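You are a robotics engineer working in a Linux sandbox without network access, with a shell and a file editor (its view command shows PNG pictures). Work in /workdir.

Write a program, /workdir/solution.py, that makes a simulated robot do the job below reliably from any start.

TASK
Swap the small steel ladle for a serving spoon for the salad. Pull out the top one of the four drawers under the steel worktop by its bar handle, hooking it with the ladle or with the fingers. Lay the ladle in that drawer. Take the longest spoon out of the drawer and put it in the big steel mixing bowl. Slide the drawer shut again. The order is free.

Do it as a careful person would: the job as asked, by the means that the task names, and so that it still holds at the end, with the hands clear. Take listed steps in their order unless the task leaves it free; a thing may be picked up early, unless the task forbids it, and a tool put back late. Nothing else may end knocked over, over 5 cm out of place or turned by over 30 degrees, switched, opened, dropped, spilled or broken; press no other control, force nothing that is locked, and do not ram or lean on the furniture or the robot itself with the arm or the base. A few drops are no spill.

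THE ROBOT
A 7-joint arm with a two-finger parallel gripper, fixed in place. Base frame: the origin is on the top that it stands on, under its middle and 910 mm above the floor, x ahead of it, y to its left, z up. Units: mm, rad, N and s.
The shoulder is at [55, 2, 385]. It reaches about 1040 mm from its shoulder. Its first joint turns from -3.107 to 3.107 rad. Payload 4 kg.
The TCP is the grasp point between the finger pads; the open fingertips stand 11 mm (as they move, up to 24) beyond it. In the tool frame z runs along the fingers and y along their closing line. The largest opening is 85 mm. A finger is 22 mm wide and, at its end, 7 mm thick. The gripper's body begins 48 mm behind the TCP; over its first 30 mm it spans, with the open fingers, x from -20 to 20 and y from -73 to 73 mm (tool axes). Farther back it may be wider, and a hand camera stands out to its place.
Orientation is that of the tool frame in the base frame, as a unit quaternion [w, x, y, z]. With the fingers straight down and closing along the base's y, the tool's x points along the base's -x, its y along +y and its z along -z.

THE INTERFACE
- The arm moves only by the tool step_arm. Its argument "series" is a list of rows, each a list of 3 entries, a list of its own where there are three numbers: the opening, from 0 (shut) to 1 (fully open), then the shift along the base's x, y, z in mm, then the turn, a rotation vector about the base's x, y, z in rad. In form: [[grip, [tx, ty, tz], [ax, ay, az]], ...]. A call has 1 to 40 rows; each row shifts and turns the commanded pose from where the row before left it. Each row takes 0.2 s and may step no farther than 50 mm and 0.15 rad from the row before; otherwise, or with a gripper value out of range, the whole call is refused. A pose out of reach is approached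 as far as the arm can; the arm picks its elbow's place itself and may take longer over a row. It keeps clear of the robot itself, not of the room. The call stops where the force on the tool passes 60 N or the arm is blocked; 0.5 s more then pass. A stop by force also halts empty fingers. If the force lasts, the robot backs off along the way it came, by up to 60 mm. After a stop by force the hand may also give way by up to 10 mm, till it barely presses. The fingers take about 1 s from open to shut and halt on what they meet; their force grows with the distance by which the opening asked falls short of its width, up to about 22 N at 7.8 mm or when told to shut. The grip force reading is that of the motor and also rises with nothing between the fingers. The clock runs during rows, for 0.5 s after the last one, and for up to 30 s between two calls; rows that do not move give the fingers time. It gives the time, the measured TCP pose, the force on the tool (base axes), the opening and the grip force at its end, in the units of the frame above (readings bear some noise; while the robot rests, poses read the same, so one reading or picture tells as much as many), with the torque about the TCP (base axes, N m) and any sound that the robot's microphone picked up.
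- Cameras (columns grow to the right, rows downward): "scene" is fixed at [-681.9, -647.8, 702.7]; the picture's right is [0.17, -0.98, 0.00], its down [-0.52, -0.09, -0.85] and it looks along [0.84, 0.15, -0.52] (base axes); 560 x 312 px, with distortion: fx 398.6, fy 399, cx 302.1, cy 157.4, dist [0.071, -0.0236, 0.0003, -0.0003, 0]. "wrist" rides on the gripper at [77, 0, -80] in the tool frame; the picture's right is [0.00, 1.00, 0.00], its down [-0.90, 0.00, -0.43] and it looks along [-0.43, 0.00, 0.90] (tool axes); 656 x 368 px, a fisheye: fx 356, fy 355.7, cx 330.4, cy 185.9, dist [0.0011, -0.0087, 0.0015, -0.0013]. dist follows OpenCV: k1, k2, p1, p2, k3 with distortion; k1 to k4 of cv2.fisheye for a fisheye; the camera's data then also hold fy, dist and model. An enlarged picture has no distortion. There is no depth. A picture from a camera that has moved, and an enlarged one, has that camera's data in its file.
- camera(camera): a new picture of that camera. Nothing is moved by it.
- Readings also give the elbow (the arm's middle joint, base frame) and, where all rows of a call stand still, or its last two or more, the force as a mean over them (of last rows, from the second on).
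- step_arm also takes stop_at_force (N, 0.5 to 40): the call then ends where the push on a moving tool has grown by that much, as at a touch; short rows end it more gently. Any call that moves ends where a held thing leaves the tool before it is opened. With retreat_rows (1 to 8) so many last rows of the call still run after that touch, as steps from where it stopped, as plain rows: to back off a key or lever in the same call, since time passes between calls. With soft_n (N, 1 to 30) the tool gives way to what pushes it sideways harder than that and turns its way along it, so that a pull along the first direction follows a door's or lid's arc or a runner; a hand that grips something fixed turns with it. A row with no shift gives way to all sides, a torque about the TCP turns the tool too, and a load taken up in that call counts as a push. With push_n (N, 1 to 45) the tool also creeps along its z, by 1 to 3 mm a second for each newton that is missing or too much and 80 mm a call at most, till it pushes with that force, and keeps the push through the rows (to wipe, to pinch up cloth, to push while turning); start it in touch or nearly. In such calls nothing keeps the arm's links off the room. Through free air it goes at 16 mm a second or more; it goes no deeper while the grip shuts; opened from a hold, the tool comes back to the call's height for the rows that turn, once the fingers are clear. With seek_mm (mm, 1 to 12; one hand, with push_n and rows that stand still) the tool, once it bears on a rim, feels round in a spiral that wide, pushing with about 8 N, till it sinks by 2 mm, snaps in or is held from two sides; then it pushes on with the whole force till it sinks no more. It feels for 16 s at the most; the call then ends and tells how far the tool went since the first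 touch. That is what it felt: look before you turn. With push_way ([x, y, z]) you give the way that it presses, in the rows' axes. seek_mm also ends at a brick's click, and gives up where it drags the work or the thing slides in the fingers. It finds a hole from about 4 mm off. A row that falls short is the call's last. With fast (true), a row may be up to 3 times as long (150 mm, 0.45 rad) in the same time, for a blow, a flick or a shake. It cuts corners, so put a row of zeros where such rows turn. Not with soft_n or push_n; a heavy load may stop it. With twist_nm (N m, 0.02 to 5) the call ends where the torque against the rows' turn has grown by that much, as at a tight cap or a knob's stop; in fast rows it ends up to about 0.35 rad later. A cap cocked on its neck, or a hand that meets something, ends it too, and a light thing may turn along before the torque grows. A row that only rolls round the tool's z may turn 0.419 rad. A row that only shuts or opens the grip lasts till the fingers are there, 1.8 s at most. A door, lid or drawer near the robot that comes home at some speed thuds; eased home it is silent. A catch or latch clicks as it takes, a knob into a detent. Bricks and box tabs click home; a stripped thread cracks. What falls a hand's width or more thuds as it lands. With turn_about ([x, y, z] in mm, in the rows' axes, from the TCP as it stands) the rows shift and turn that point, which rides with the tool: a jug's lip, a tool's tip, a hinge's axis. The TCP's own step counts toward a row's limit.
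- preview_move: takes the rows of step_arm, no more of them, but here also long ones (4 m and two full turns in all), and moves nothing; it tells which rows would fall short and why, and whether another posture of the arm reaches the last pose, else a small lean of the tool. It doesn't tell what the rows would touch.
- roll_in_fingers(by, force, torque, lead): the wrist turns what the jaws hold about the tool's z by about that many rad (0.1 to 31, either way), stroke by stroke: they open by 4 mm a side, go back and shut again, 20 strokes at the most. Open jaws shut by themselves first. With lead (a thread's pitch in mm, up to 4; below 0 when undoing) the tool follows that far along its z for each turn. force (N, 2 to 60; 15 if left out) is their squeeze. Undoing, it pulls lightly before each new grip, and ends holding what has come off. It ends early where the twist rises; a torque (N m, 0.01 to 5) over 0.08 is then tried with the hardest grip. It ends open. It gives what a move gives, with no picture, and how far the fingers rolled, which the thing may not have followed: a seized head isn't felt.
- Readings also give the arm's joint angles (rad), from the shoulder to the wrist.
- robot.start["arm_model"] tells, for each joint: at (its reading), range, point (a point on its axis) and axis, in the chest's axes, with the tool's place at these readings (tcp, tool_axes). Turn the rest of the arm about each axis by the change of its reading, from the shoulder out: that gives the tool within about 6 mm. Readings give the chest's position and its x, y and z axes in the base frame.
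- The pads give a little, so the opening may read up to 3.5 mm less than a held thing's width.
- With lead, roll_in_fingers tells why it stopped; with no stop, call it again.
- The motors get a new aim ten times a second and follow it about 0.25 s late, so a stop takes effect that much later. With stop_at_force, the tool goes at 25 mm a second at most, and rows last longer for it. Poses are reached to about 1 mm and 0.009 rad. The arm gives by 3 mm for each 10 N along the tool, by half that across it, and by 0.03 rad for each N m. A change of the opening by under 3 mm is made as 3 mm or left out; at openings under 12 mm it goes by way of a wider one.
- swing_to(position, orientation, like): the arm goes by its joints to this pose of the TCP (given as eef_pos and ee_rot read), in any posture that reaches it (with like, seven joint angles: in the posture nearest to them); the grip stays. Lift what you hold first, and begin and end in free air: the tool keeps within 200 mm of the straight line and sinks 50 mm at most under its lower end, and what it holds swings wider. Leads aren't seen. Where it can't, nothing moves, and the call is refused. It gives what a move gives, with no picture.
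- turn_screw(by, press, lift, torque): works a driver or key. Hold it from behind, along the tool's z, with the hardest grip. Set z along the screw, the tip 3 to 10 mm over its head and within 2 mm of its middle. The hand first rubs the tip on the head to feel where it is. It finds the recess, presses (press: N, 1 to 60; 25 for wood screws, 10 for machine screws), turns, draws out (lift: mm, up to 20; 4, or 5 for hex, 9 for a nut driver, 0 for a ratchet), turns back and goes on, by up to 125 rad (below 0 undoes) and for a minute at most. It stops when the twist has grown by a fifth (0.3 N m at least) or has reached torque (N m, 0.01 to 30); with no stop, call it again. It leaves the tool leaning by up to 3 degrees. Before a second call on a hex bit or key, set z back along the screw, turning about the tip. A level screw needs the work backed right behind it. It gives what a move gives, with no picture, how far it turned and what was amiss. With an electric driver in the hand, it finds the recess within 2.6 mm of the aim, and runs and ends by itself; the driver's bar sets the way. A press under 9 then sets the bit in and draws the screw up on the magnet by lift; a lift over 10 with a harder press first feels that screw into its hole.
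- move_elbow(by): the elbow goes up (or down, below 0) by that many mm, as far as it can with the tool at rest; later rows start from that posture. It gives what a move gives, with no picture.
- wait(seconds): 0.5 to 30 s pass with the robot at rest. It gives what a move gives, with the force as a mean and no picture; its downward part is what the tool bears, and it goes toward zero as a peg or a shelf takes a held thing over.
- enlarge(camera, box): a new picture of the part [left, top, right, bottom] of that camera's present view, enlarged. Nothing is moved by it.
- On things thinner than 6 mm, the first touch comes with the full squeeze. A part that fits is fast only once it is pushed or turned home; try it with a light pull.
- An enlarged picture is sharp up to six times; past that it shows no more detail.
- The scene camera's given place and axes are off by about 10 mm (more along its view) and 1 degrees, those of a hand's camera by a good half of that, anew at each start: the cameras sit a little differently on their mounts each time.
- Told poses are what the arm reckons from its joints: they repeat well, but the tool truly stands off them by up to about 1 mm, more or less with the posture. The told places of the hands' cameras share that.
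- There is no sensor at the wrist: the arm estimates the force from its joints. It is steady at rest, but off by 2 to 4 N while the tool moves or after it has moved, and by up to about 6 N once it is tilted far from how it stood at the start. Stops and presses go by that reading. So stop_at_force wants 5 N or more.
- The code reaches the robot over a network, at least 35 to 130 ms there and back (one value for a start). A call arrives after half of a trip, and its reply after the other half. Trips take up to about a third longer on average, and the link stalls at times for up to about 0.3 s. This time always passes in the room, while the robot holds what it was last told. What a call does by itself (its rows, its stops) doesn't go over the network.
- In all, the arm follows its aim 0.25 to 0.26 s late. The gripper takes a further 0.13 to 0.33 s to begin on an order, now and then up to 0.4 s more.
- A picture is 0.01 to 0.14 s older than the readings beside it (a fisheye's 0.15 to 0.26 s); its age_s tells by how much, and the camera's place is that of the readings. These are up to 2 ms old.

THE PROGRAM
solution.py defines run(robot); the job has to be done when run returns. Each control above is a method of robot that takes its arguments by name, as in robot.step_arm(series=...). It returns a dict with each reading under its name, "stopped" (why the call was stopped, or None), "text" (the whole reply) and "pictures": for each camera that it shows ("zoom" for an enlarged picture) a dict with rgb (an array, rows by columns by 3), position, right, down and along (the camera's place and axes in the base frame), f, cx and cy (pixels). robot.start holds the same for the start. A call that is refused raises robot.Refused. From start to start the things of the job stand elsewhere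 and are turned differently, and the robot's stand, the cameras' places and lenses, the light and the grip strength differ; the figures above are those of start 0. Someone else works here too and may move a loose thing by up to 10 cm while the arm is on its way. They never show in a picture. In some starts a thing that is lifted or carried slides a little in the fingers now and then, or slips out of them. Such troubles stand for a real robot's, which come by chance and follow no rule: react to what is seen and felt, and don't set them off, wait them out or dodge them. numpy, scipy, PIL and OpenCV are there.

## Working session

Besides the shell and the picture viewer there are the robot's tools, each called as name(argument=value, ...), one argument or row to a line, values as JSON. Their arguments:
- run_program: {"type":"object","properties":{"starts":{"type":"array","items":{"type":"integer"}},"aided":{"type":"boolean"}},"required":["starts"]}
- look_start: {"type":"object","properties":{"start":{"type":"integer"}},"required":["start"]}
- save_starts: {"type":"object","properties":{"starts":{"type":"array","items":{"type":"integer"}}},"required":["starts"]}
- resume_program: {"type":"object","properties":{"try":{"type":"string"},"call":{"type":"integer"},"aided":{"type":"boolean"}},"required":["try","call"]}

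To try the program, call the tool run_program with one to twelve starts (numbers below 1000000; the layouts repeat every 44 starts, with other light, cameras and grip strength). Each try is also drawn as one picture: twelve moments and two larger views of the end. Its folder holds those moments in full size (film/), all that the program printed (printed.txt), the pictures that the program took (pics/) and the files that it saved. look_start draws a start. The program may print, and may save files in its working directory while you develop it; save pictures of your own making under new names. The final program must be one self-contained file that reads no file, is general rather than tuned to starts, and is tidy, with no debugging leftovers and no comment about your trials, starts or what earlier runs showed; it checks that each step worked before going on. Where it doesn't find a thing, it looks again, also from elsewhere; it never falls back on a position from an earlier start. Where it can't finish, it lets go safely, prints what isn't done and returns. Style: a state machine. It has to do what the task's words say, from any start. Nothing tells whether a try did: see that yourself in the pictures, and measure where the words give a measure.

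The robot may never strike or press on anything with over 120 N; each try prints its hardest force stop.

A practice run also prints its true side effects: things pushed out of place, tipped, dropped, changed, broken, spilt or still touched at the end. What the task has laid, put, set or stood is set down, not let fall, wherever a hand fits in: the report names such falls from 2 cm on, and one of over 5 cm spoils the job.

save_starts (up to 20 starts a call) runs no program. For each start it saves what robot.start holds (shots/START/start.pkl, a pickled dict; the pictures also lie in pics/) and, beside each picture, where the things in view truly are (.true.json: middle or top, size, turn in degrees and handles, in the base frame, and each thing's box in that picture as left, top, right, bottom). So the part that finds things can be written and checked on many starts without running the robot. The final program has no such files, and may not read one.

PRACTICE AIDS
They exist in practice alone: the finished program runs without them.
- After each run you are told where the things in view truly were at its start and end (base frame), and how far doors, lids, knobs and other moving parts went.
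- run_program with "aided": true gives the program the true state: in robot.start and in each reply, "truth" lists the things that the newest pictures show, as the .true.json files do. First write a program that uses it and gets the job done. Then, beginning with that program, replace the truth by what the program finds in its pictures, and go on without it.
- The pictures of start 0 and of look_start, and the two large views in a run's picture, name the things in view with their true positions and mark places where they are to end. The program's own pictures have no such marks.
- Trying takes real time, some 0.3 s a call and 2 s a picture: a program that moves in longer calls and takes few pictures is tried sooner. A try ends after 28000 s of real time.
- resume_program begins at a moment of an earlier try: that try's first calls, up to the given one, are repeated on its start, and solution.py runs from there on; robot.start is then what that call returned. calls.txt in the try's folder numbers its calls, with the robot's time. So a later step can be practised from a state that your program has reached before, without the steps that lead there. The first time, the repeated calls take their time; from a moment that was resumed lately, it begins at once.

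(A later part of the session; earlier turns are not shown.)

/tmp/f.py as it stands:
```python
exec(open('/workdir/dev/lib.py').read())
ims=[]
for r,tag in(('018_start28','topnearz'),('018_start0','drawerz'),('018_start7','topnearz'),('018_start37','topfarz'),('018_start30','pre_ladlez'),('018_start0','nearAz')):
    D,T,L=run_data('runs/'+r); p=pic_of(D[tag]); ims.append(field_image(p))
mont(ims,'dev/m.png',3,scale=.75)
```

```bash
cd /workdir; cat dev/p_see.py
```

```text
NOTES = []
NOTE = NOTES.append
# ---------------------------------------------------------------- pictures

class Outline:
    """Points along curves, each with the curve's direction there and the number of the part that it belongs to."""

    def __init__(self, *parts, spacing=4.0):
        rows = []
        for number, curves in enumerate(parts):
            for curve in map(np.array, curves):
                run = np.append(0, np.cumsum(np.linalg.norm(np.diff(curve, axis=0), axis=1)))
                marks = np.linspace(0, run[-1], int(run[-1] / spacing) + 2)
                knots = np.column_stack([np.interp(marks, run, column) for column in curve.T])
                steps = np.diff(knots, axis=0)
                rows.append(np.column_stack([knots[1:] - steps / 2, steps / np.linalg.norm(steps, axis=1)[:, None],
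                                             np.full(len(steps), number)]))
        rows = np.vstack(rows).astype(np.float32)
        self.points, self.tangents = rows[:, :3], rows[:, 3:6]
        self.members = np.float32(rows[:, 6:] == np.arange(len(parts)))


def edge_tensor(image):
    """The gradient at twice its angle, so that both sides of a line add up; its length is the edge's energy."""
    gx, gy = (cv2.Scharr(image, cv2.CV_32F, *order) / 32 for order in ((1, 0), (0, 1)))
    tensor = cv2.GaussianBlur(np.dstack([(gx * gx - gy * gy).mean(2), (2 * gx * gy).mean(2)]), (0, 0), 0.6)
    return tensor, np.linalg.norm(tensor, axis=2)


class Picture:
    """A picture of the hand camera, turned into a field that tells where sharp edges are and how they run."""

    def __init__(self, data, mount, opening):
        self.data = data
        self.told_axes = np.column_stack([data[name] for name in ("right", "down", "along")])
        self.R = self.told_axes @ CAMERA_AXES.T
        self.p = data["position"] - self.R @ CAMERA_PLACE
        self.set_mount(mount)
        light = cv2.GaussianBlur(np.log(data["rgb"].astype(np.float32) + 12), (0, 0), 0.7)
        self.texture = np.clip((light - cv2.GaussianBlur(light, (0, 0), 3)).mean(2), -0.1, 0.1)
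        tensor, energy = edge_tensor(light)
        _, detail = edge_tensor(light - 0.85 * cv2.GaussianBlur(light, (0, 0), 1.9))
        self.sharpness = detail / (detail + max(6 * np.median(detail), 1e-4))
        field = tensor * (self.sharpness / (cv2.dilate(energy, np.ones((3, 3))) + 1e-9))[..., None]
        self.fields = {0: np.dstack([field, np.ones_like(energy)])}
        if opening is not None:
            self.hide_fingers(opening)

    def set_mount(self, mount):
        """Corrects the camera's told place by a shift and by a turn about the TCP, both in its own axes."""
        spin = Rotation.from_rotvec(self.told_axes @ mount[3:]).as_matrix()
        self.eye = np.float32(self.p + spin @ (self.data["position"] + self.told_axes @ mount[:3] - self.p))
        self.axes = np.float32(spin @ self.told_axes)

    def project(self, points):
        data = self.data
        x, y, z = np.moveaxis((np.asarray(points, np.float32) - self.eye) @ self.axes, -1, 0)
        if data.get("model") == "fisheye":
            off_axis = np.hypot(x, y) + 1e-6
            angle = np.arctan2(off_axis, z)
            scale = angle * np.polyval(np.float32([*data["dist"][::-1], 1]), angle * angle) / off_axis
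        else:
            scale = 1 / np.maximum(z, 1e-3)
        return data["cx"] + data["f"] * x * scale, data["cy"] + data.get("fy", data["f"]) * y * scale

    def ground(self, height):
        """Where the ray of each pixel of an enlarged picture comes down to this height."""
        v, u = np.indices(self.sharpness.shape, np.float32)
        rays = np.dstack([u - self.data["cx"], v - self.data["cy"], np.full_like(u, self.data["f"])]) @ self.axes.T
        return self.eye + rays * ((height - self.eye[2]) / np.minimum(rays[..., 2:], -1e-3))

    def only(self, mask):
        """A copy of the picture with all but these pixels out of view."""
        part = copy.copy(self)
        part.fields = {0: self.fields[0] * mask[..., None]}
        return part

    def hide_fingers(self, opening):
        covered, half, tip = np.zeros(self.sharpness.shape, np.uint8), opening / 2, tip_reach(opening)
        for side, box in itertools.product((1, -1), (((-13, 13), (half - 1.5, half + 13), (tip - 40, tip + 1)),
                                                     ((-20, 20), (half - 8, half + 32), (tip - 64, tip - 34)))):
            corners = self.project(self.p + np.array(list(itertools.product(*box))) * [1, side, 1] @ self.R.T)
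            cv2.fillConvexPoly(covered, cv2.convexHull(np.int32(np.clip(np.column_stack(corners), -1e4, 1e4))), 1)
        self.fields = self.only(covered == 0).fields

    def sample(self, image, u, v):
        u, v, shape = np.float32(u).reshape(-1, u.shape[-1]), np.float32(v).reshape(-1, u.shape[-1]), u.shape
        chunks = [cv2.remap(image, u[i:i + 30000], v[i:i + 30000], cv2.INTER_LINEAR) for i in range(0, len(u), 30000)]
        return np.concatenate(chunks).reshape(shape + image.shape[2:])

    def edges_near(self, points):
        """Whether sharp edges show close to each of these points."""
        strength = cv2.GaussianBlur(np.hypot(*np.moveaxis(self.fields[0], -1, 0)[:2]), (0, 0), 5)
        return self.sample(cv2.dilate(strength, np.ones((9, 9))), *self.project(points[None] + 10 * UP))[0] > 0.12

    def agreement(self, points, tangents, blur=0):
        """How well, from -1 to 1, an edge runs along each point's tangent, and whether the point is in view."""
        if blur not in self.fields:
            gain = np.float32([1 + blur / 2, 1 + blur / 2, 1])
            self.fields[blur] = np.clip(cv2.GaussianBlur(self.fields[0], (0, 0), blur) * gain, -1, 1)
        u, v = self.project(points)
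        du, dv = np.subtract(self.project(points + tangents), (u, v))
        a, b, seen = np.moveaxis(self.sample(self.fields[blur], u, v), -1, 0)
        return (a * (dv * dv - du * du) - b * 2 * du * dv) / (du * du + dv * dv + 1e-9), seen


def climb(score, start, steps):
    """The nearest peak of score, and its height."""
    start, steps = np.array(start, float), np.array(steps, float)
    simplex = np.vstack([np.zeros(len(start)), np.eye(len(start))])
    best = optimize.minimize(lambda x: -score(start + x * steps), simplex[0], method="Nelder-Mead",
                             options=dict(initial_simplex=simplex, xatol=0.05, fatol=1e-3, maxfev=300))
    return start + best.x * steps, -best.fun


def highest(found):
    return max(found, key=lambda peak: peak[1])


def peaks(scores, places, apart, count):
    """The indices of the best scores whose places lie apart from each other."""
    found, left = [], np.array(scores, float)
    while len(found) < count and np.isfinite(left.max()):
        found.append(int(np.argmax(left)))
        left[np.linalg.norm(places - places[found[-1]], axis=1) < apart] = -np.inf
    return found


def match(pictures, model, origins, axes, slack=0.0):
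    """For each origin, how well each part of a model placed there shows, give or take slack mm.

    A model gives its outline for the way to the eye. A part that is out of view counts as poor.
    """
    origins, total, seen = np.reshape(origins, (-1, 1, 3)), 0, 0
    for picture in pictures:
        to_eye = picture.eye - origins.mean(axis=(0, 1))
        outline = model(*np.round(unit(to_eye) @ axes, 1))
        blur = np.round(2 * slack * picture.data["f"] / np.linalg.norm(to_eye)) / 2
        found = picture.agreement(np.float32(origins + outline.points @ axes.T), np.float32(outline.tangents @ axes.T), blur)
        shares = np.array(found) @ (outline.members / outline.members.sum(axis=0))
        total, seen = total + shares[0], seen + shares[1]
    return total / np.maximum(seen, 0.6)


# ---------------------------------------------------------------- how the things look

@functools.lru_cache(maxsize=None)
def finger_model(*_):
    return Outline([np.array(edge) * [1, side, 1] for side in (1, -1) for edge in (
        [(11, 48.8, -25), (11, 48.8, 5)], [(11, 43.75, -25), (11, 43.75, 5)], [(-11.2, 42.5, -22), (-11.2, 42.5, 5)],
        [(8.8, 43.5, 10.3), (8.8, 48, 10.3)], [(6, 42.5, 11.1), (-6, 42.5, 11.1)], [(11, 44, -26.5), (11, 48, -26.5)])],
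        spacing=2)


@functools.lru_cache(maxsize=None)
def edge_model(*_):
    return Outline([[(-900, 0, 0), (900, 0, 0)]], spacing=12)


@functools.lru_cache(maxsize=None)
def bar_model(*toward):
    """A bar handle's sides, ends and posts, and where its sides would run on if it were a longer thing."""
    x, y = np.eye(3)[:2]
    side, post = 6 * unit(np.cross(x, toward)), 4.6 * unit(np.cross(y, toward))
    return Outline([[s * side - 96 * x, s * side + 96 * x] for s in (1, -1)],
                   [[s * 100 * x - 0.7 * side, s * 100 * x + 0.7 * side] for s in (1, -1)],
                   [[t * 80 * x + s * post + 12 * y, t * 80 * x + s * post + 32 * y] for s in (1, -1) for t in (1, -1)],
                   [[s * side + t * 112 * x, s * side + t * 150 * x] for s in (1, -1) for t in (1, -1)], spacing=7)


@functools.lru_cache(maxsize=None)
def bowl_model(*_):
    return Outline(*([circle(z * UP, UP, radius)] for radius, z in ((129.5, 123.5), (122, 124), (57, 4))), spacing=10)


@functools.lru_cache(maxsize=None)
def utensil_model(shape, spacing, *toward):
    """The outer and inner half of the handle, the head's contour and its rim."""
    marks = np.linspace(*shape.handle[[0, -1], 0], 13)
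    outer, inner = shape.sides(marks[:7]), shape.sides(marks[6:])
    flat = np.float32(shape.head @ axes_from(toward, [1, 0, 0.01])[:, :2])
    contour = shape.head[cv2.convexHull(flat, returnPoints=False)[:, 0]]
    return Outline(outer + [[side[0] - [3, 0, 0] for side in outer]], inner, [np.vstack([contour, contour[:1]])],
                   [shape.rim], spacing=spacing)


def rate_bar(pictures, frame, places, slack):
    sides, ends, posts, beyond = match(pictures, bar_model, frame.origin + places @ frame.axes.T, frame.axes, slack).T
    return 0.45 * sides + 0.25 * ends + 0.3 * posts - 0.3 * np.maximum(beyond, 0)


def rate_utensil(pictures, thing, slack, shifts=0.0):
    model = functools.partial(utensil_model, thing.shape, 3 + 4 * slack)
    parts = match(pictures, model, thing.origin + shifts, thing.axes, slack)
    return (parts.mean(axis=1) + parts[:, :3].min(axis=1)) / 2


def unhidden(picture, room, height):
    """The part of a picture that shows the top at this height, with no furniture or bowl in the way."""
    def ground(z):
        return np.moveaxis(room.frame.local(picture.ground(z)), -1, 0)[:2]

    if height < FLOOR / 2:
        mask = (ground(0)[1] < EDGE - 3) & (ground(-38)[1] < EDGE - 3) & (ground(-43)[1] > 62 - room.pulled)
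        for x, y in (ground(FLOOR), ground(WALL_TOP)):
            mask &= (np.abs(x) < HALF_WIDTH - 4) & (y > FRONT_WALL + 4 - room.pulled)
    else:
        mask = ground(30)[1] > EDGE - 40
    if room.bowl is not None:
        for radius, z in BOWL_PROFILE[2:]:
            mask &= np.linalg.norm((picture.ground(z) - room.bowl)[..., :2], axis=2) > radius + 4
    return picture.only(mask)


# ---------------------------------------------------------------- finding things

def find_mount(pictures):
    """How the hand camera sits off its told place, from where the open fingers show in its pictures."""
    def score(shifts, roll, slack=0.0):
        total = 0
        for picture in pictures:
            picture.set_mount([0, 0, 0, 0, 0, roll])
            total = total + match([picture], finger_model, picture.p - shifts @ picture.told_axes.T, picture.R, slack)[:, 0]
        return total / len(pictures)

    shifts = grid((-14, 15), (-14, 15), (-20, 21, 2))
    best, quality = highest(climb(lambda x: score(x[:3], x[3])[0], [*shifts[i], roll], [0.5, 0.5, 1, 0.005])
                            for i in peaks(score(shifts, 0.0, 0.45), shifts, 3, 2) for roll in (-0.01, 0, 0.01))
    return np.array([*best[:3], 0, 0, best[3]])


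def find_tilt(pair, mount):
    """The mount with the tilt that makes two pictures agree, taken downwards from one spot with a turn between."""
    points = (pair[0].eye * [1, 1, 0] + grid((-240, 240, 6), (-240, 240, 6), (0, 1))).reshape(80, 80, 3)

    def score(tilt):
        views = []
        for picture in pair:
            picture.set_mount([*mount[:3], *tilt, mount[5]])
            views.append(picture.sample(picture.texture * picture.fields[0][..., 2], *picture.project(points)))
        a, b = (view * (views[0] * views[1] != 0) for view in views)
        return np.sum(a * b) / np.sqrt(np.sum(a * a) * np.sum(b * b) + 1e-9)

    tilt, quality = climb(score, max(grid((-0.03, 0.031, 0.003), (-0.03, 0.031, 0.003)), key=score), [0.001, 0.001])
    return np.array([*mount[:3], *tilt, mount[5]])


def find_edge(pictures):
    """A frame at the long straight edge of the top that the robot stands on, or None."""
    def score(angle, distances, slack):
        frame = Frame([0, 0], heading(angle))
        origins = -np.reshape(distances, (-1, 1)) * frame.y
        shares = np.array([match([picture], edge_model, origins, frame.axes, slack)[:, 0] for picture in pictures])
        return (shares.mean(axis=0) + shares.min(axis=0)) / 2

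    lines = grid((0, 2 * np.pi, 0.012), (40, 330, 3))
    scores = np.concatenate([score(angle, np.arange(40, 330, 3), 2.0) for angle in np.unique(lines[:, 0])])
    (angle, distance), quality = highest(climb(lambda x: score(*x, 1.0)[0], lines[i], [0.005, 2])
                                         for i in peaks(scores, lines * [500, 1], 8, 6))
    NOTE(quality)
    return Frame(-(distance + EDGE) * heading(angle), heading(angle)) if quality > 0.1 else None


def find_top_bar(picture, frame):
    """The place of the top one in a stack of bar handles under the worktop, or None."""
    middle = frame.local(picture.eye)[0]
    places = grid((middle - 560, middle + 560, 4), (0, 1), (-620, -50, 3))
    scores = np.concatenate([rate_bar([picture], frame, part, 1.5) for part in np.array_split(places, 10)])
    best = peaks(scores, places * [0.3, 1, 1], 60, 12)
    NOTE([(places[i, ::2].round().tolist(), round(float(scores[i]), 2)) for i in best[:6]])
    bars = places[[i for i in best if scores[i] > 0.25]]
    stacks = [bar for bar in bars if np.sum((np.abs(bars[:, 0] - bar[0]) < 30) & (bars[:, 2] < bar[2])) >= 2]
    top = max(stacks, key=lambda bar: bar[2], default=None)
    return top if top is not None and top[2] > -200 else None


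def fit_bar(pictures, frame, place):
    """The place of the bar handle that lies near this place, or None."""
    places = place + grid((-25, 26, 2.5), (-20, 21, 2), (-20, 21, 2))
    best, quality = highest(climb(lambda x: rate_bar(pictures, frame, x, 0.5)[0], places[i], [1.5] * 3)
                            for i in peaks(rate_bar(pictures, frame, places, 1.2), places, 5, 6))
    NOTE(quality)
    return best if quality > 0.3 else None


def find_pull(pictures, room):
    """How far the drawer is out, from where its bar shows; or None."""
    places = grid((-3, 4, 3), (-490, 15, 1), (room.handle_height, room.handle_height + 1))
    scores = np.concatenate([rate_bar(pictures, room.frame, part, 0.7) for part in np.array_split(
        places[np.argsort(places[:, 1])], 10)])
    NOTE(scores.max())
    return -np.sort(places[:, 1])[scores.argmax()] if scores.max() > 0.3 else None


def find_bowl(pictures, room):
    """The middle of the mixing bowl's foot on the worktop, or None."""
    def score(places, slack):
        return match(pictures, bowl_model, frame.origin + places @ frame.axes.T, np.eye(3), slack) @ [0.5, 0.3, 0.2]

    frame, places = room.frame, grid((-650, 651, 5), (50, 420, 5), (0, 1))
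    best, quality = highest(climb(lambda x: score(np.append(x, 0), 1.0)[0], places[i, :2], [2, 2])
                            for i in peaks(score(places, 3.0), places, 8, 5))
    NOTE(quality)
    return frame.at(*best, 0) if quality > 0.25 else None


def fit_lying(pictures, thing):
    """The pose near this one in which a lying utensil shows best, and how well it does."""
    def posed(x):
        return Utensil.lying(thing.shape, np.append(x[:2], place[2]), *x[2:])

    place, *angles = thing.rest()
    best = [*place[:2], *angles]
    for slack in (2.5, 1.0):
        best, quality = climb(lambda x: rate_utensil(pictures, posed(x), slack)[0], best,
                              slack * np.array([1, 1, 0.01, 0.08]))
    return posed(best), quality


def find_lying(shape, pictures, room, height):
    """The utensil of this shape that lies on the worktop or on the drawer's floor, or None."""
    pictures, frame = [unhidden(picture, room, height) for picture in pictures], room.frame
    reach = ((-250, 251, 7), (FRONT_WALL - room.pulled, 540 - room.pulled, 7)) if height < 0 else (
        (-650, 651, 7), (EDGE, 420, 7))
    places = frame.origin + grid(*reach, (height, height + 1)) @ frame.axes.T
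    places = places[sum(picture.edges_near(places) for picture in pictures) > 0]
    for rolls in shape.rolls if len(places) else ():
        guesses = []
        for roll, bearing in itertools.product(rolls, np.radians(np.arange(0, 360, 6))):
            scores = rate_utensil(pictures, Utensil.lying(shape, np.zeros(3), bearing, roll), 3.5, places[:, None])
            guesses += [(scores[i], Utensil.lying(shape, places[i], bearing, roll)) for i in peaks(scores, places, 30, 2)]
        best = peaks([score for score, _ in guesses], np.array([thing.ends().ravel() for _, thing in guesses]), 20, 6)
        fits = [fit_lying(pictures, guesses[i][1]) for i in best]
        thing, quality = highest(fits)
        NOTE([round(float(q), 2) for t, q in fits if t is thing or np.abs(t.ends() - thing.ends()).max() > 15])
        if quality > 0.35:
            return thing
    return None


def find_again(thing, picture, room):
    """A lying utensil, sought first where it is thought to be; or None."""
    place, bearing, roll = thing.rest()
    height = FLOOR if place[2] < FLOOR / 2 else 0.0
    seen, quality = fit_lying([unhidden(picture, room, height)], Utensil.lying(
        thing.shape, np.append(place[:2], height), bearing, roll))
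    NOTE(quality)
    return seen if quality > 0.35 else find_lying(thing.shape, [picture], room, height)


def find_in_bowl(pictures, room):
    """The spoon that leans in the bowl, or None."""
    def moved(thing, x):
        return Utensil(SPOON, thing.origin + x[:3], thing.axes @ Rotation.from_rotvec(x[3:]).as_matrix())

    def fit(thing):
        best, quality = climb(lambda x: rate_utensil(pictures, moved(thing, x), 1.5)[0], np.zeros(6),
                              [3, 3, 3, 0.15, 0.04, 0.03])
        return moved(thing, best), quality

    guesses = [leaning_spoon(lean, roll, skew).carried(room.bowl, turn(UP, bearing))
               for lean, roll, skew, bearing in itertools.product(
                   (0.5, 0.6, 0.67, 0.78), (0,), (-0.15, -0.07, 0, 0.07, 0.15), np.arange(0, 6.28, 0.06))]
    scores = [rate_utensil(pictures, thing, 3.5)[0] for thing in guesses]
    thing, quality = highest(fit(guesses[i]) for i in peaks(scores, np.array([g.ends().ravel() for g in guesses]), 15, 4))
    NOTE(quality)
    return thing if quality > 0.3 else None


class FloorMap:
    """How far each place of the open drawer's floor is from anything that lies there, or from what is not seen."""
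    CELL = 2.0

    def __init__(self, pictures, room):
        self.corner = np.array([-HALF_WIDTH, FRONT_WALL - room.pulled])
        xs, ys = np.arange(self.corner[0], HALF_WIDTH, self.CELL), np.arange(self.corner[1], EDGE, self.CELL)
        cells = np.stack([*np.meshgrid(xs, ys, indexing="ij"), np.full((len(xs), len(ys)), FLOOR + 6)], axis=-1)
        seen, taken = np.zeros((2, len(xs), len(ys)), bool)
        for picture in (unhidden(picture, room, FLOOR) for picture in pictures):
            pixels = picture.project(room.frame.origin + cells @ room.frame.axes.T)
            field = picture.fields[0]
            seen |= picture.sample(field[..., 2], *pixels) > 0.9
            taken |= picture.sample(cv2.GaussianBlur(np.hypot(field[..., 0], field[..., 1]), (0, 0), 2), *pixels) > 0.2
        self.distances = ndimage.distance_transform_edt(np.pad(seen & ~taken, 1))[1:-1, 1:-1] * self.CELL

    def gap(self, places):
        cells = np.moveaxis((places - self.corner) / self.CELL, -1, 0)
        return ndimage.map_coordinates(self.distances, cells, order=0)
```

```bash
cd /workdir; cat dev/p_job.py
```

```text
# ---------------------------------------------------------------- the job

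State = enum.Enum("State", "SURVEY FIND_DRAWER FIND_THINGS UNLATCH DRAW_OUT TAKE_SPOON PUT_SPOON TAKE_LADLE LAY_LADLE "
                           "SHUT_DRAWER WITHDRAW DONE")
MAX_TRIES = 5
# For trouble in a state: the state to try again from, and the state to go on with once the tries are used up.
ON_TROUBLE = {
    State.SURVEY: (State.SURVEY, State.DONE),
    State.FIND_DRAWER: (State.SURVEY, State.DONE),
    State.FIND_THINGS: (State.FIND_THINGS, State.DONE),
    State.UNLATCH: (State.UNLATCH, State.SHUT_DRAWER),
    State.DRAW_OUT: (State.DRAW_OUT, State.SHUT_DRAWER),
    State.TAKE_SPOON: (State.TAKE_SPOON, State.TAKE_LADLE),
    State.PUT_SPOON: (State.TAKE_SPOON, State.TAKE_LADLE),
    State.TAKE_LADLE: (State.TAKE_LADLE, State.SHUT_DRAWER),
    State.LAY_LADLE: (State.TAKE_LADLE, State.SHUT_DRAWER),
    State.SHUT_DRAWER: (State.SHUT_DRAWER, State.WITHDRAW),
    State.WITHDRAW: (State.WITHDRAW, State.DONE),
}


class Job:
    """The state machine. Each state is a method that checks its own result and returns the next state."""

    def __init__(self, robot):
        self.robot = robot
        self.arm = Arm(robot)
        self.room = Room(self.arm)
        self.mount = np.zeros(6)
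        self.tries = collections.Counter()
        self.side = None            # on which side of the robot, along the counter, the job lies
        self.floor_map = None
        self.way_back = []          # tool poses that take a held thing back to where it lay
        self.ladle_laid = False
        self.drawer_shut = True

    def run(self):
        state = State.SURVEY
        while state is not State.DONE:
            try:
                state = getattr(self, state.name.lower())()
            except (Trouble, self.robot.Refused) as trouble:
                print(f"{state.name}: {trouble}")
                self.get_clear()
                self.tries[state] += 1
                state = ON_TROUBLE[state][self.tries[state] >= MAX_TRIES]
        undone = [words for words, done in (("the longest spoon is not in the bowl", self.room.spoon_in_bowl),
                                            ("the ladle is not in the drawer", self.ladle_laid),
                                            ("the drawer is not shut", self.drawer_shut)) if not done]
        print("Not done: " + "; ".join(undone) + "." if undone else "Done.")

    # ------------------------------------------------------------ moving

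    def go(self, p, R):
        route = plan_route(self.arm, self.room, p, R, self.arm.held)
        if route is None:
            raise Trouble("no way there is clear")
        for pose in route:
            if self.arm.miss(*pose) > 3:
                self.arm.travel(*pose)

    def approach(self, p, R, slow, force=8.0):
        """The last stretch to a pose, slowly and ready for a touch; how far short of it the tool stays."""
        self.arm.line(p + slow, R, step=25)
        self.arm.follow([(p, R)], step=5, stop_at_force=force)
        return float(np.linalg.norm(self.arm.p - p))

    def back_off(self, distance):
        self.arm.line(self.arm.p - distance * self.arm.R[:, 2], step=25)

    def set_down(self, p, R, opening):
        """Lowers the held thing till it is borne, lets go, and gives where it was left."""
        self.approach(p, R, 35 * UP)
        thing, self.arm.held = self.arm.held.carried(self.arm.p, self.arm.R), None
        self.arm.set_opening(opening)
        self.back_off(110)
        self.arm.set_opening(FULL_OPENING)
        return thing

    def get_clear(self):
        """After trouble: takes a held thing back to where it lay, and draws the empty hand away."""
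        arm, failures = self.arm, (Trouble, self.robot.Refused)
        with contextlib.suppress(*failures):
            if arm.held is not None:
                self.go(*self.way_back[0])
                arm.follow(self.way_back[1:-1], step=20)
                self.set_down(*self.way_back[-1], PICK_OPENING)
                return
        with contextlib.suppress(*failures):
            if arm.held is not None:
                arm.follow([(arm.p + (FLOOR - arm.p[2]) * UP, arm.R)], step=5, stop_at_force=8)
        arm.held = None
        with contextlib.suppress(*failures):
            if arm.grip == 0 and arm.opening > EMPTY:
                arm.set_opening(HANDLE_OPENING)
            if self.room.frame is not None and arm.p[2] < 200:
                self.back_off(90)
        with contextlib.suppress(*failures):
            if arm.p[2] < 60:
                arm.line(arm.p + 60 * UP)
            arm.set_opening(FULL_OPENING)

    # ------------------------------------------------------------ looking

    def snap(self, wide):
        """What the hand camera shows once the arm has come to rest: all of it, or its middle square enlarged."""
        self.arm.note(self.robot.wait(seconds=0.5))
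        if wide:
            return self.robot.camera(camera="wrist")["pictures"]["wrist"]
        height, width = self.robot.start["pictures"]["wrist"]["rgb"].shape[:2]
        box = [(width - height) // 2, 0, (width + height) // 2, height]
        return self.robot.enlarge(camera="wrist", box=box)["pictures"]["zoom"]

    def picture(self, wide=False):
        return Picture(self.snap(wide), self.mount, self.arm.opening)

    def look(self, place, distance, slant=(0, 0), wide=False):
        """A list with a picture of this place of the counter's frame; it is empty if no viewpoint is in reach."""
        frame = self.room.frame
        pose = plan_view(self.arm, self.room, frame.at(*place), distance, frame.axes @ [*slant, -1])
        if pose is None:
            return []
        self.go(*pose)
        return [self.picture(wide)]

    def search(self, find, *rounds):
        """Takes the views of one round after another till find gives something for the pictures so far."""
        pictures = []
        for views in rounds:
            pictures += [picture for view in views for picture in self.look(*view)]
            found = find(pictures) if pictures else None
            if found is not None:
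                return found
        return None

    def worktop_views(self):
        """Rounds of views that cover more and more of the worktop."""
        return ([((x * self.side, 170, 0), 500) for x in (-190, 190)],
                [((0, 120, 0), 400, (0, 0.35))],
                [((x * self.side, 200, 0), 480) for x in (-430, 430)])

    def drawer_views(self):
        """Rounds of views of the open drawer: from above, then slanting in under the worktop."""
        middle = (FRONT_WALL - self.room.pulled + EDGE) / 2
        return ([((x * self.side, middle, FLOOR), 460) for x in (-110, 110)],
                [((0, EDGE - 50, FLOOR), 480, (0, 0.6))],
                [((x * self.side, EDGE, FLOOR), 400, (0, 0.9)) for x in (-130, 130)])

    def seek_on_worktop(self, shape, near=None):
        room = self.room
        rounds = [] if near is None else [[(room.frame.local(near), 400)]]
        return self.search(lambda pictures: find_lying(shape, pictures, room, 0.0), *rounds, *self.worktop_views())

    def seek_in_drawer(self, shape):
        return self.search(lambda pictures: find_lying(shape, pictures, self.room, FLOOR), *self.drawer_views())

    def seek_bowl(self):
        room = self.room
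        rounds = [] if room.bowl is None else [[(room.frame.local(room.bowl + BOWL_HEIGHT * UP), 400)]]
        bowl = self.search(lambda pictures: find_bowl(pictures, room), *rounds, *self.worktop_views())
        if bowl is None:
            raise Trouble("the mixing bowl is not to be seen")
        room.bowl = bowl

    def seek_spoon_in_bowl(self):
        """Looks into the bowl and notes whether the spoon is in it."""
        def find(pictures):
            room.bowl = next(bowl for bowl in (find_bowl(pictures, room), room.bowl) if bowl is not None)
            return find_in_bowl(pictures, room)

        room = self.room
        place = room.frame.local(room.bowl + BOWL_HEIGHT * UP)
        room.spoon_in_bowl = self.search(find, [(place, 400)], [(place, 350, (0, 0.3))])
        return room.spoon_in_bowl

    def measure_pull(self):
        """Looks how far the drawer is out."""
        room = self.room
        pulled = self.search(lambda pictures: find_pull(pictures, room), *(
            [((0, -out, room.handle_height), 340, (0, slant))]
            for out, slant in ((room.pulled, 0.35), (room.pulled, 0.7), (100, 0.4), (330, 0.2))))
        if pulled is None:
            raise Trouble("the drawer's handle is not to be seen")
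        room.pulled = max(pulled, 0.0)
        return pulled

    # ------------------------------------------------------------ picking up

    def plan_take(self, thing, height, usable):
        """A grasp of a utensil, and the poses that lift it to this height."""
        for p, R in itertools.islice(grasps(self.arm, self.room, thing), 150):
            held = thing.in_tool(p, R)
            lift = usable(held) and plan_lift(self.arm, self.room, held, p, R, height)
            if lift:
                return p, R, lift
        raise Trouble(f"no grasp of the {thing.shape.name} is in reach")

    def take(self, thing, height, usable=lambda held: True):
        """Takes a utensil by its handle, after a last look from right over it, and lifts it to this height."""
        arm, moved = self.arm, np.inf
        for _ in range(4):
            p, R, lift = self.plan_take(thing, height, usable)
            self.go(p - HOVER * R[:, 2], R)
            if moved < 12:
                break
            seen = find_again(thing, self.picture(), self.room)
            if seen is None:
                raise Trouble(f"the {thing.shape.name} is no longer where it was")
            moved, thing = np.linalg.norm(seen.ends() - thing.ends(), axis=1).max(), seen
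        else:
            raise Trouble(f"the {thing.shape.name} does not stay where it is seen")
        self.close_in(p, R)
        if arm.set_opening(0) > 22:
            raise Trouble(f"the fingers shut on something wider than the {thing.shape.name}'s handle")
        arm.held, self.way_back = thing.in_tool(p, R), lift[::-1] + [(p, R)]
        if not (arm.follow(lift[:1], step=8) and arm.follow(lift[1:], step=25)):
            raise Trouble(f"the {thing.shape.name} does not come free")

    def close_in(self, p, R):
        """Brings the fingers down round a handle; a hand that leans narrows them on the way to keep them off the top."""
        slow = -60 * R[:, 2]
        for opening in CLOSING_STEPS:
            back = max(lowest_point(p, R, CLOSING_STEPS[-1]) - lowest_point(p, R, opening), 0) / -R[2, 2]
            self.arm.set_opening(opening)
            if self.approach(p - back * R[:, 2], R, slow + back * R[:, 2]) > 6:
                raise Trouble("the fingers met something on their way down")
            if back < 1:
                return
            slow = self.arm.p - p

    # ------------------------------------------------------------ states

    def survey(self):
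        """Looks down from high up where the scene camera points, to learn the hand camera's mount and the top's edge."""
        arm, start, room = self.arm, self.robot.start["pictures"], self.room
        scene = start["scene"]
        aim = scene["position"] - scene["along"] * scene["position"][2] / scene["along"][2]
        attempt = self.tries[State.SURVEY] + self.tries[State.FIND_DRAWER]
        bearing = np.arctan2(aim[1], aim[0]) + 0.15 * attempt * (-1) ** attempt
        shots = []
        for out in (heading(bearing + offset) for offset in (-0.3, 0.3, 0.0)):
            pose = camera_pose(arm.shoulder * [1, 1, 0] + 430 * out + 530 * UP, -UP, out)
            (arm.travel if room.frame is None else self.go)(*pose)
            shots.append(self.snap(wide=True))
        mount = find_mount([Picture(shot, self.mount, None) for shot in shots + [start["wrist"]]])
        eye, spin = Picture(shots[-1], mount, None).eye, turn(UP, 1.5)
        arm.travel(eye + spin @ (arm.p - eye), spin @ arm.R)
        pictures = [Picture(shot, mount, arm.opening) for shot in shots + [self.snap(wide=True)]]
        self.mount = find_tilt(pictures[-2:], mount)
        for picture in pictures:
            picture.set_mount(self.mount)
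        room.frame = find_edge(pictures)
        if room.frame is None:
            raise Trouble("the worktop's edge is not to be seen")
        self.side = np.sign(np.dot(aim, room.frame.x))
        return State.FIND_DRAWER

    def find_drawer(self):
        """Looks along the front under the worktop for the top one in a stack of bar handles."""
        room = self.room
        bar = self.search(lambda pictures: find_top_bar(pictures[-1], room.frame), *(
            [((along * self.side, 0, -160), 430, (0, 1), True)] for along in (560, 750, 350)))
        if bar is None:
            raise Trouble("the drawers are not to be seen")
        room.frame, room.handle_height = Frame(room.frame.at(*bar), room.frame.y), bar[2]
        return State.FIND_THINGS

    def find_things(self):
        def find(pictures):
            room.bowl = find_bowl(pictures, room)
            return None if room.bowl is None else find_lying(LADLE, pictures, room, 0.0)

        room = self.room
        room.ladle = self.search(find, *self.worktop_views())
        if room.ladle is None:
            raise Trouble(f"the {'mixing bowl' if room.bowl is None else 'ladle'} is not to be seen")
        return State.UNLATCH

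    def unlatch(self):
        """Takes the bar between the fingers and pulls the drawer off its catch, far enough to hook it from above."""
        arm, room = self.arm, self.room
        if self.drawer_shut:
            place = (0, 0, room.handle_height)
            bar = self.search(lambda pictures: fit_bar(pictures, room.frame, place),
                              [(place, 330, (0, slant)) for slant in (0.35, 1.3)], [(place, 280, (0, 0.7))])
            if bar is None:
                raise Trouble("the drawer's handle is not to be seen")
            room.frame, room.handle_height = Frame(room.frame.at(*bar), room.frame.y), bar[2]
        elif self.measure_pull() > UNLATCHED - 15:
            return State.DRAW_OUT
        moves = HandleMoves(arm, room)
        angles = moves.pinch_angles(UNLATCHED)
        p, R = moves.pinch(*angles, room.pulled)
        self.go(p - 100 * R[:, 2], R)
        arm.set_opening(HANDLE_OPENING)
        if self.approach(p, R, -35 * R[:, 2], force=12) > 6 or not 7 < arm.set_opening(0) < 16:
            raise Trouble("the fingers did not get round the bar")
        self.drawer_shut = False
        off_catch = moves.pinch(*angles, min(room.pulled + 50, UNLATCHED))
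        if arm.follow([off_catch], step=3):
            arm.follow([moves.pinch(*angles, UNLATCHED)], step=12, start=off_catch)
        room.pulled += np.dot(p - arm.p, room.frame.y)
        arm.set_opening(HANDLE_OPENING)
        self.back_off(70)
        arm.set_opening(FULL_OPENING)
        if self.measure_pull() < UNLATCHED - 15:
            raise Trouble("the drawer did not follow the hand")
        return State.DRAW_OUT

    def draw_out(self):
        """Hooks the shut fingers behind the bar and draws the drawer out as far as the arm can push it back from."""
        arm, room = self.arm, self.room
        moves = HandleMoves(arm, room)
        goal = moves.longest_pull()
        if self.tries[State.DRAW_OUT] and self.measure_pull() > goal - 25:
            return State.TAKE_SPOON
        p, R = moves.hook(room.pulled, gap=4)
        arm.set_opening(0)
        self.go(p - 80 * R[:, 2], R)
        if self.approach(p, R, -40 * R[:, 2], force=10) > 6:
            raise Trouble("the fingers did not get behind the bar")
        before = room.pulled
        arm.follow([moves.hook(pulled) for pulled in np.linspace(before + 15, goal, 5)], step=14)
        room.pulled = before - 4 + np.dot(p - arm.p, room.frame.y)
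        arm.line(arm.p + 2 * room.frame.y)
        self.back_off(110)
        arm.set_opening(FULL_OPENING)
        if self.measure_pull() < goal - 25:
            raise Trouble("the drawer did not come all the way")
        return State.TAKE_SPOON

    def take_spoon(self):
        arm, room = self.arm, self.room
        if (self.tries[State.TAKE_SPOON] or self.tries[State.PUT_SPOON]) and self.seek_spoon_in_bowl():
            return State.TAKE_LADLE
        spoon = self.seek_in_drawer(SPOON) or self.seek_on_worktop(SPOON)
        if spoon is None:
            raise Trouble("the longest spoon is not to be seen")
        self.take(spoon, 170, lambda held: plan_lean(arm, room, held))
        return State.PUT_SPOON

    def put_spoon(self):
        """Leans the spoon in the bowl, after a last look at the bowl from right over it."""
        arm, room, moved = self.arm, self.room, np.inf
        for _ in range(4):
            pose = plan_lean(arm, room, arm.held)
            if pose is None:
                raise Trouble("the bowl is out of reach with this hold of the spoon")
            self.go(pose[0] + 150 * UP, pose[1])
            if moved < 12:
                break
            before, seen = room.bowl, find_bowl([self.picture()], room)
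            if seen is None:
                self.seek_bowl()
            else:
                room.bowl = seen
            moved = np.linalg.norm(room.bowl - before)
        else:
            raise Trouble("the bowl does not stay where it is seen")
        room.spoon_in_bowl = self.set_down(*pose, 30)
        if not self.seek_spoon_in_bowl():
            raise Trouble("the spoon is not to be seen in the bowl")
        return State.TAKE_LADLE

    def take_ladle(self):
        """Maps the free part of the drawer's floor, then takes the ladle from wherever it lies."""
        room = self.room
        self.floor_map = self.search(lambda pictures: FloorMap(pictures, room), self.drawer_views()[0])
        if self.floor_map is None:
            raise Trouble("the drawer's floor is not to be seen")
        ladle = self.seek_on_worktop(LADLE, near=room.ladle.origin) or self.seek_in_drawer(LADLE)
        if ladle is None:
            raise Trouble("the ladle is not to be seen")
        room.ladle, self.ladle_laid = ladle, ladle.origin[2] < FLOOR / 2
        self.take(ladle, 110)
        self.ladle_laid = False
        return State.LAY_LADLE

    def lay_ladle(self):
        p, R = plan_lay(self.arm, self.room, self.arm.held, self.room.ladle.rest()[2], self.floor_map)
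        self.go(p + (130 - p[2]) * UP, R)
        ladle = self.set_down(p, R, PICK_OPENING)
        if not (find_again(ladle, self.picture(), self.room) or self.seek_in_drawer(LADLE)):
            raise Trouble("the ladle is not to be seen in the drawer")
        self.ladle_laid = True
        return State.SHUT_DRAWER

    def shut_drawer(self):
        """Pushes on the bar with the shut fingers, and eases the drawer home into its catch."""
        arm, room = self.arm, self.room
        if self.measure_pull() > SHUT:
            moves = HandleMoves(arm, room)
            lean = moves.push_lean(room.pulled) or 0.7
            p, R = moves.push(lean, room.pulled, gap=9)
            arm.set_opening(0)
            self.go(p - 100 * R[:, 2], R)
            if self.approach(p, R, -40 * R[:, 2], force=10) > 6:
                raise Trouble("the fingers did not get in front of the bar")
            path = [moves.push(lean, pulled) for pulled in np.linspace(room.pulled, min(room.pulled, 25), 6)]
            if arm.follow(path, step=14):
                arm.follow([moves.push(lean, -25)], step=4, stop_at_force=25 + 5 * min(self.tries[State.SHUT_DRAWER], 3),
                           start=path[-1])
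            room.pulled = max(room.pulled + 9 + np.dot(p - arm.p, room.frame.y), 0.0)
            arm.line(arm.p - 15 * room.frame.y - 80 * arm.R[:, 2], step=25)
            arm.set_opening(FULL_OPENING)
            if self.measure_pull() > SHUT:
                raise Trouble("the drawer is still ajar")
        self.drawer_shut = True
        return State.WITHDRAW

    def withdraw(self):
        """Ends high over the bowl, with a last look that the spoon is still in it."""
        self.seek_spoon_in_bowl()
        return State.DONE


def run(robot):
    Job(robot).run()
```

```bash
cd /workdir; for f in lib ev fake truth wrap; do echo "#### $f"; cat dev/$f.py; done; cat dev/R8; ls runs/020_start45 shots/0
```

```text
#### lib
import sys,json,glob,pickle,time,os
for f in('p_motion','p_plan','p_see','truth'): exec(compile(open(f'/workdir/dev/{f}.py').read(),f,'exec'))
sys.path.insert(0,'/workdir/dev')
from vis import load
from mont import mont
def draw(pic,P,im=None,col=(0,255,0),k=1):
    if im is None: im=cv2.resize(pic.data['rgb'][...,::-1],None,fx=k,fy=k,interpolation=cv2.INTER_CUBIC)
    for u,v in zip(*pic.project(P)):
        if abs(u)<5e3 and abs(v)<5e3: cv2.circle(im,(int(round((u+.5)*k-.5)),int(round((v+.5)*k-.5))),1 if k>1 else 0,col,-1)
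    return im
def field_image(pic,blur=0):
    f=pic.fields[blur]; h=(np.arctan2(f[...,1],f[...,0])%(2*np.pi))/2/np.pi*180
    return cv2.cvtColor(np.dstack([h,np.full_like(h,200),np.clip(np.linalg.norm(f[...,:2],axis=2),0,1)*255]).astype(np.uint8),cv2.COLOR_HSV2BGR)
def true_frame(T):
    d=T['top drawer']; a=np.array(d['axis']); a=heading(np.round(np.arctan2(a[1],a[0])/np.radians(5))*np.radians(5)); return Frame(np.array(d['handles'][0])-a*d['now'],-a)
class Rb: pass
def layout(i):
    r=Rb(); r.start=pickle.load(open(f'/workdir/shots/{i}/start.pkl','rb')); arm=Arm(r); T={}
    for c in('scene','wrist'):
        for t in json.load(open(f'/workdir/shots/{i}/pics/000_{c}.true.json'))['things']: T[t['name']]=t
    room=Room(arm); room.frame=true_frame(T); room.handle_height=-113
    room.bowl=np.array(T['steel mixing bowl']['centre'])*[1,1,0]
    l=T['sauce ladle']; room.ladle=true_thing(LADLE,l)
    return arm,room
class Run:
    def __init__(s,r):
        s.dir=sorted(glob.glob(f'/workdir/runs/*{r}'))[-1]; s.name=os.path.basename(s.dir); s.start=int(s.name.split('start')[1])
        d=pickle.load(open(s.dir+'/finds.pkl','rb')); s.finds,s.pics=d['finds'],d['pics']
        s.files=sorted(glob.glob(s.dir+'/pics/*.png'))[2:]; s.mount=s.finds[0]['mount']
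        s.arm,s.room=layout(s.start%44); s.F=s.room.frame
    def data(s,i):
        d={k:v for k,v in load(s.files[i]).items() if v is not None}; d['index']=i; return d
    def pic(s,i): return Picture(s.data(i),s.mount,s.pics[i]['opening'])
    def unpack(s,x):
        k=x[0]
        if k=='pic': return s.pic(x[1])
        if k=='list': return [s.unpack(y) for y in x[1]]
        if k=='room':
            r=Room(s.arm); vars(r).update({a:s.unpack(b) for a,b in x[1].items()}); return r
        if k=='frame': return Frame(x[1],x[2])
        if k=='shape': return dict(ladle=LADLE,spoon=SPOON)[x[1]]
        if k=='thing': return Utensil(dict(ladle=LADLE,spoon=SPOON)[x[1]],x[2],x[3])
        return x[1]
    def args(s,e): return [s.unpack(x) for x in e['args']]
    def show(s,ids,cols=4,scale=.6,out='/workdir/dev/m.png'):
        mont([s.files[i] for i in ids],out,cols,labels=[f"{s.start}:{i} {s.pics[i]['state']}" for i in ids],scale=scale)
    def where(s,t):
        a=heading(np.radians(t['yaw']))@s.F.axes
        return (s.F.local(t['centre']).round().astype(int).tolist(),int(np.degrees(np.arctan2(a[1],a[0]))),t['tilt'],t['foot_top_z'])
#### ev
"""ev.py finder runs... : replay finder calls against the truth"""
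exec(open('/workdir/dev/lib.py').read())
def truth_of(R,e,A):
    n,T=e['name'],e.get('T')
    if T is None: return R.unpack(e['got'])
    if n in('find_lying','find_again'):
        sh=A[0] if n=='find_lying' else A[0].shape; z=A[3] if n=='find_lying' else (0 if A[0].origin[2]>-70 else FLOOR)
        t=T.get('sauce ladle' if sh is LADLE else 'serving spoon'); th=t and true_thing(sh,t)
        return th if th and abs(th.rest()[0][2]-z)<5 else None
    return R.unpack(e['true'])
def differ(a,b):
    if a is None or b is None: return 'ok-' if a is b else 'MISSED' if a is None else 'FALSE'
    if isinstance(a,Frame): return [round(np.dot(a.at(x,0,0)-b.origin,b.y),1) for x in(-700,700)]
    if isinstance(a,Utensil): return ((a.ends()-b.ends())@b.axes).round().astype(int).tolist()
    return np.round(np.subtract(a,b),1).tolist()
def short(x): return round(float(x),2) if np.isscalar(x) else x
if __name__=='__main__':
    name,limit=sys.argv[1],int(sys.argv[2])
    for r in sys.argv[3:]:
        R=Run(r); seen=set(); c=0
        for k,e in enumerate(R.finds):
            if e['name']!=name: continue
            key=(e['state'],str([a for a in e['args'] if a[0] in('shape','val')][:2]),[len(a[1]) for a in e['args'] if a[0]=='list'].__repr__(),str(e.get('T',{}).get('sauce ladle')) if 'ladle' in e['state'] else 0,str(e.get('true')) if name=='find_pull' else 0)
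            if key in seen or c>=limit: continue
            seen.add(key); c+=1; A=R.args(e); NOTES.clear(); t=time.time(); got=globals()[name](*A)
            print(R.start,k,e['state'],*[a.name if isinstance(a,Shape) else len(a) for a in A if isinstance(a,(Shape,list))],differ(got,truth_of(R,e,A)),[short(x) for x in NOTES],f'{time.time()-t:.1f}s',flush=True)
#### fake
import sys,json,pickle,time,os
MODE='truth'
for f in('p_motion','p_plan','p_see','p_job','truth','wrap'): exec(compile(open(f'/workdir/dev/{f}.py').read(),f,'exec'))
W.fake=True
class Dummy(Picture):
    def __init__(s,data,mount,opening): s.data=dict(index=0); s.eye=W.job.arm.p+W.job.arm.R@CAMERA_PLACE
    def set_mount(s,m): pass
Picture=Dummy; find_mount=lambda p:np.zeros(6); find_tilt=lambda p,m:m
Job.snap=lambda s,wide: None
class Fake:
    class Refused(Exception): pass
    def __init__(s,i):
        s.start=pickle.load(open(f'/workdir/shots/{i}/start.pkl','rb')); s.r=dict(s.start); s.rows=0; s.low=99; s.notes=[]
    def step_arm(s,series,stop_at_force=None):
        a=W.job.arm; p,R=a.p.copy(),a.R.copy(); s.rows+=len(series)
        for g,t,w in series:
            assert np.linalg.norm(t)<=50 and np.linalg.norm(w)<=.15
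            p=p+t; R=Rotation.from_rotvec(w).as_matrix()@R
            if a.posture(p,R,0) is None and W.state not in s.notes: s.notes.append(W.state)
        q=a.posture(p,R,0); x,y,z,w=Rotation.from_matrix(R).as_quat()
        o=g*85 if g>0 else (11 if W.state in('unlatch','take_spoon','put_spoon','take_ladle','lay_ladle') else 0)
        s.r.update({'eef_pos':p,'ee_rot':[w,x,y,z],'opening':o,'stopped':None,'joint angles':a.joints if q is None else q}); return s.r
    def swing_to(s,**k): s.notes.append('swing'); return s.r
def trial(i,X,Y,yaw):
    r=Fake(i); W.T={}; W.finds=[]
    for c in('scene','wrist'):
        for t in json.load(open(f'/workdir/shots/{i}/pics/000_{c}.true.json'))['things']: W.T[t['name']]=t
    F=_truth_frame(); W.job=J=Job(r)
    def lying(shape,pictures,room,z):
        if shape is SPOON: return Utensil.lying(SPOON,F.at(X,Y-room.pulled,FLOOR),np.arctan2(F.x[1],F.x[0])+np.radians(yaw)) if z<0 else None
        return _lying(shape,z)
    TRUE['find_lying']=lying; t=time.time(); print(i,end=' ')
    import io; b=io.StringIO()
    with contextlib.redirect_stdout(b): J.run()
    print(list(dict.fromkeys(b.getvalue().strip().split('\n'))),r.notes,r.rows,round(time.time()-t),flush=True)
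if __name__=='__main__':
    known={0:(-100,101,172),24:(-23,393,180),7:(46,355,90),30:(216,293,90),37:(46,343,90),28:(98,222,90),22:(135,203,90),2:(46,159,0)}
    for i in eval(sys.argv[1]): trial(i,*known.get(i,(46,293,90)))
#### truth

def true_thing(shape,t):
    """best guess of the 6-dof pose from a truth entry"""
    yaw,tilt=np.radians(t['yaw']),np.radians(t['tilt']); c=np.array([0,0,29.7 if shape is LADLE else 10.7]); opts=[]
    ground=FLOOR if t['centre'][2]<-80 else 0.
    for s in(1,-1):
        th=Utensil.lying(shape,np.array([0,0,ground]),yaw,s*tilt); th.origin=th.origin+(np.array(t['centre'])-th.at(c))*[1,1,0]
        h=t.get('handles'); opts.append((np.linalg.norm((th.at([-38,0,19])-h[0])[:2]) if h and shape is LADLE else 0,th))
    th=min(opts,key=lambda o:o[0])[1]
    return th if abs(th.at(c)[2]-t['centre'][2])<12 else None
#### wrap

# ---- dev wrapper
import json as _json, pickle as _pickle, time as _time, sys as _sys
class W: T={}; npic=0; job=None; finds=[]; pics=[]; state=''; log=None; fake=False
def _truth_frame():
    d=W.T['top drawer']; a=np.array(d['axis']); a=heading(np.round(np.arctan2(a[1],a[0])/np.radians(5))*np.radians(5)); return Frame(np.array(d['handles'][0])-a*d['now'],-a)
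def _lying(shape,z):
    t=W.T.get({'spoon':'serving spoon','ladle':'sauce ladle'}[shape.name])
    th=t and true_thing(shape,t)
    return th if th and abs(th.rest()[0][2]-z)<5 else None
class TrueMap:
    def __init__(s,pictures,room):
        s.x0,s.y0=-260,-460; g=np.zeros((250,260),np.uint8); F=room.frame
        cv2.rectangle(g,(3,int((74-room.pulled-s.y0)/2)),(257,int((18-s.y0)/2)),1,-1)
        for t in W.T.values():
            if 'size' in t and 'centre' in t and -160<t['centre'][2]<-100:
                a=heading(np.radians(t['yaw'])); b=np.cross(UP,a); c=np.array(t['centre'])
                P=F.local([c+a*i*t['size'][0]/2+b*j*t['size'][1]/2 for i,j in((1,1),(1,-1),(-1,-1),(-1,1))])[:,:2]
                cv2.fillPoly(g,[np.round((P-[s.x0,s.y0])/2).astype(np.int32)],0)
        s.d=cv2.distanceTransform(g,cv2.DIST_L2,5)*2
    def gap(s,P):
        i=np.clip(np.round((P-[s.x0,s.y0])/2).astype(int),0,[259,249]); return s.d[i[...,1],i[...,0]]
def _edge(pictures):
    F=_truth_frame(); return Frame(F.at(F.local([0,0,0])[0],0,0),F.y)
def _inbowl(pictures,room):
    t=W.T.get('serving spoon')
    if t is None or t['centre'][2]<20 or np.hypot(*(np.array(t['centre'])-room.bowl)[:2])>125: return None
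    way=heading(np.radians(t['yaw'])); lean=np.radians(t['tilt']); A=axes_from(UP*np.cos(lean)+way*np.sin(lean),way)
    return Utensil(SPOON,np.array(t['centre'])-10*A[:,2],A)
TRUE=dict(find_edge=_edge,
  find_top_bar=lambda picture,frame: frame.local(_truth_frame().at(0,0,-113)),
  fit_bar=lambda pictures,frame,place: frame.local(_truth_frame().at(0,0,-113)),
  find_pull=lambda pictures,room: room.pulled if W.fake else W.T['top drawer']['now'],
  find_bowl=lambda pictures,room,near=False: np.array(W.T['steel mixing bowl']['centre'])*[1,1,0],
  find_lying=lambda shape,pictures,room,z: _lying(shape,z),
  find_again=lambda thing,picture,room: thing if W.fake else _lying(thing.shape,0. if thing.origin[2]>-70 else FLOOR),
  find_in_bowl=lambda pictures,room: room.spoon_in_bowl if W.fake else _inbowl(pictures,room),
  FloorMap=TrueMap)
def _differ(a,b):
    if a is None or b is None: return 0. if a is b else 999.
    if isinstance(a,Frame): return max(abs(np.dot(a.at(x,0,0)-b.origin,b.y)) for x in(-700,0,700))
    if isinstance(a,Utensil): return float(np.linalg.norm(np.subtract(a.ends(),b.ends()),axis=1).max())
    if hasattr(a,'gap'): return 0.
    return float(np.linalg.norm(np.subtract(a,b)))
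def _pack(x):
    if isinstance(x,Picture): return ('pic',x.data['index'])
    if isinstance(x,list): return ('list',[_pack(y) for y in x])
    if isinstance(x,Room): return ('room',{k:_pack(v) for k,v in vars(x).items() if k!='arm'})
    if isinstance(x,Frame): return ('frame',x.origin,x.y)
    if isinstance(x,Shape): return ('shape',x.name)
    if isinstance(x,Utensil): return ('thing',x.shape.name,x.origin,x.axes)
    if hasattr(x,'gap'): return ('val',None)
    return ('val',x)
LIMIT=dict(find_edge=8,find_top_bar=20,fit_bar=4,find_pull=4,find_bowl=6,find_lying=8,find_again=6,find_in_bowl=30,FloorMap=1)
def _wrap(name):
    real=globals().get(name)
    def f(*a,**k):
        e=dict(name=name,state=W.state,args=[_pack(x) for x in a],kw=k,mount=None if W.fake else W.job.mount.copy())
        got=true=None; t0=_time.time()
        if MODE!='truth': got=real(*a,**k); e['got']=_pack(got)
        e['time']=_time.time()-t0; e['notes']=list(NOTES); NOTES.clear()
        if W.T:
            true=TRUE[name](*a,**k); e['true']=_pack(true); e['T']=dict(W.T)
        W.finds.append(e)
        if MODE=='truth': return true
        if W.T:
            d=_differ(got,true)
            if d>LIMIT[name]:
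                print('?',W.state,name,len(W.finds)-1,'none' if got is None else round(d))
                if MODE=='shadow' and got is not None: return true
        return got
    globals()[name]=f
for _n in TRUE: _wrap(_n)
class Spy:
    def __init__(s,robot):
        s._r=robot; s.start=robot.start; s.Refused=robot.Refused; s._f=open('spy.txt','w'); s._n=0
        W.T={t['name']:t for t in robot.start.get('truth',[])}
    def __getattr__(s,name):
        fn=getattr(s._r,name)
        def call(**kw):
            s._n+=1
            a={k:v for k,v in kw.items() if k!='series'}
            if 'series' in kw: a['n']=len(kw['series']); a['d']=np.round(np.sum([r[1] for r in kw['series']],0)).tolist(); a['g']=round(kw['series'][-1][0],2)
            a={k:(np.round(v,2).tolist() if isinstance(v,list) else v) for k,v in a.items()}
            try: o=fn(**kw)
            except Exception as e:
                s._f.write(f'{s._n} {W.state} {name} {a} REFUSED {e}\n'); s._f.flush(); raise
            W.T.update({t['name']:t for t in o.get('truth',[])})
            for d in (o.get('pictures') or {}).values():
                d['index']=len(W.pics); W.pics.append(dict(state=W.state,opening=W.job.arm.opening,call=s._n,held=_pack(W.job.arm.held),T=dict(W.T),caller=[_sys._getframe(i).f_code.co_name for i in range(2,5)]))
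            extra=[l for l in o['text'].split('\n') if l.split(':')[0] not in('clock','eef_pos','ee_rot','ft_force','ft_torque','opening','finger_force','joint angles','elbow','chest position','chest axes',"joints allow a turn about the tool's z of")]
            if 'eef_pos' in o: s._f.write(f"{s._n} {W.state} {name} {a} -> t{o['clock']} {o['eef_pos']} F{o['ft_force']} o{o['opening']} q{np.round(o['joint angles'],2).tolist()} {extra}\n")
            else: s._f.write(f'{s._n} {W.state} {name} {a} pic {len(W.pics)-1}\n')
            s._f.flush(); return o
        return call
def _tag(name):
    m=getattr(Job,name)
    def f(self):
        W.state=name; return m(self)
    setattr(Job,name,f)
for _s in State:
    if _s is not State.DONE: _tag(_s.name.lower())
def run(robot):
    try:
        W.job=Job(Spy(robot)); W.job.run()
    except Exception as e:
        import traceback; print('CRASH',repr(e),[f'{f.name}:{f.lineno}' for f in traceback.extract_tb(e.__traceback__)][-5:])
    _pickle.dump(dict(finds=W.finds,pics=W.pics),open('finds.pkl','wb'))
020_start45 020_start46 020_start66 020_start44 020_start68 020_start72 020_start74 020_start87
runs/020_start45:
calls.txt
film
film.png
finds.pkl
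pics
printed.txt
solution.py
spy.txt

shots/0:
pics
start.pkl
```

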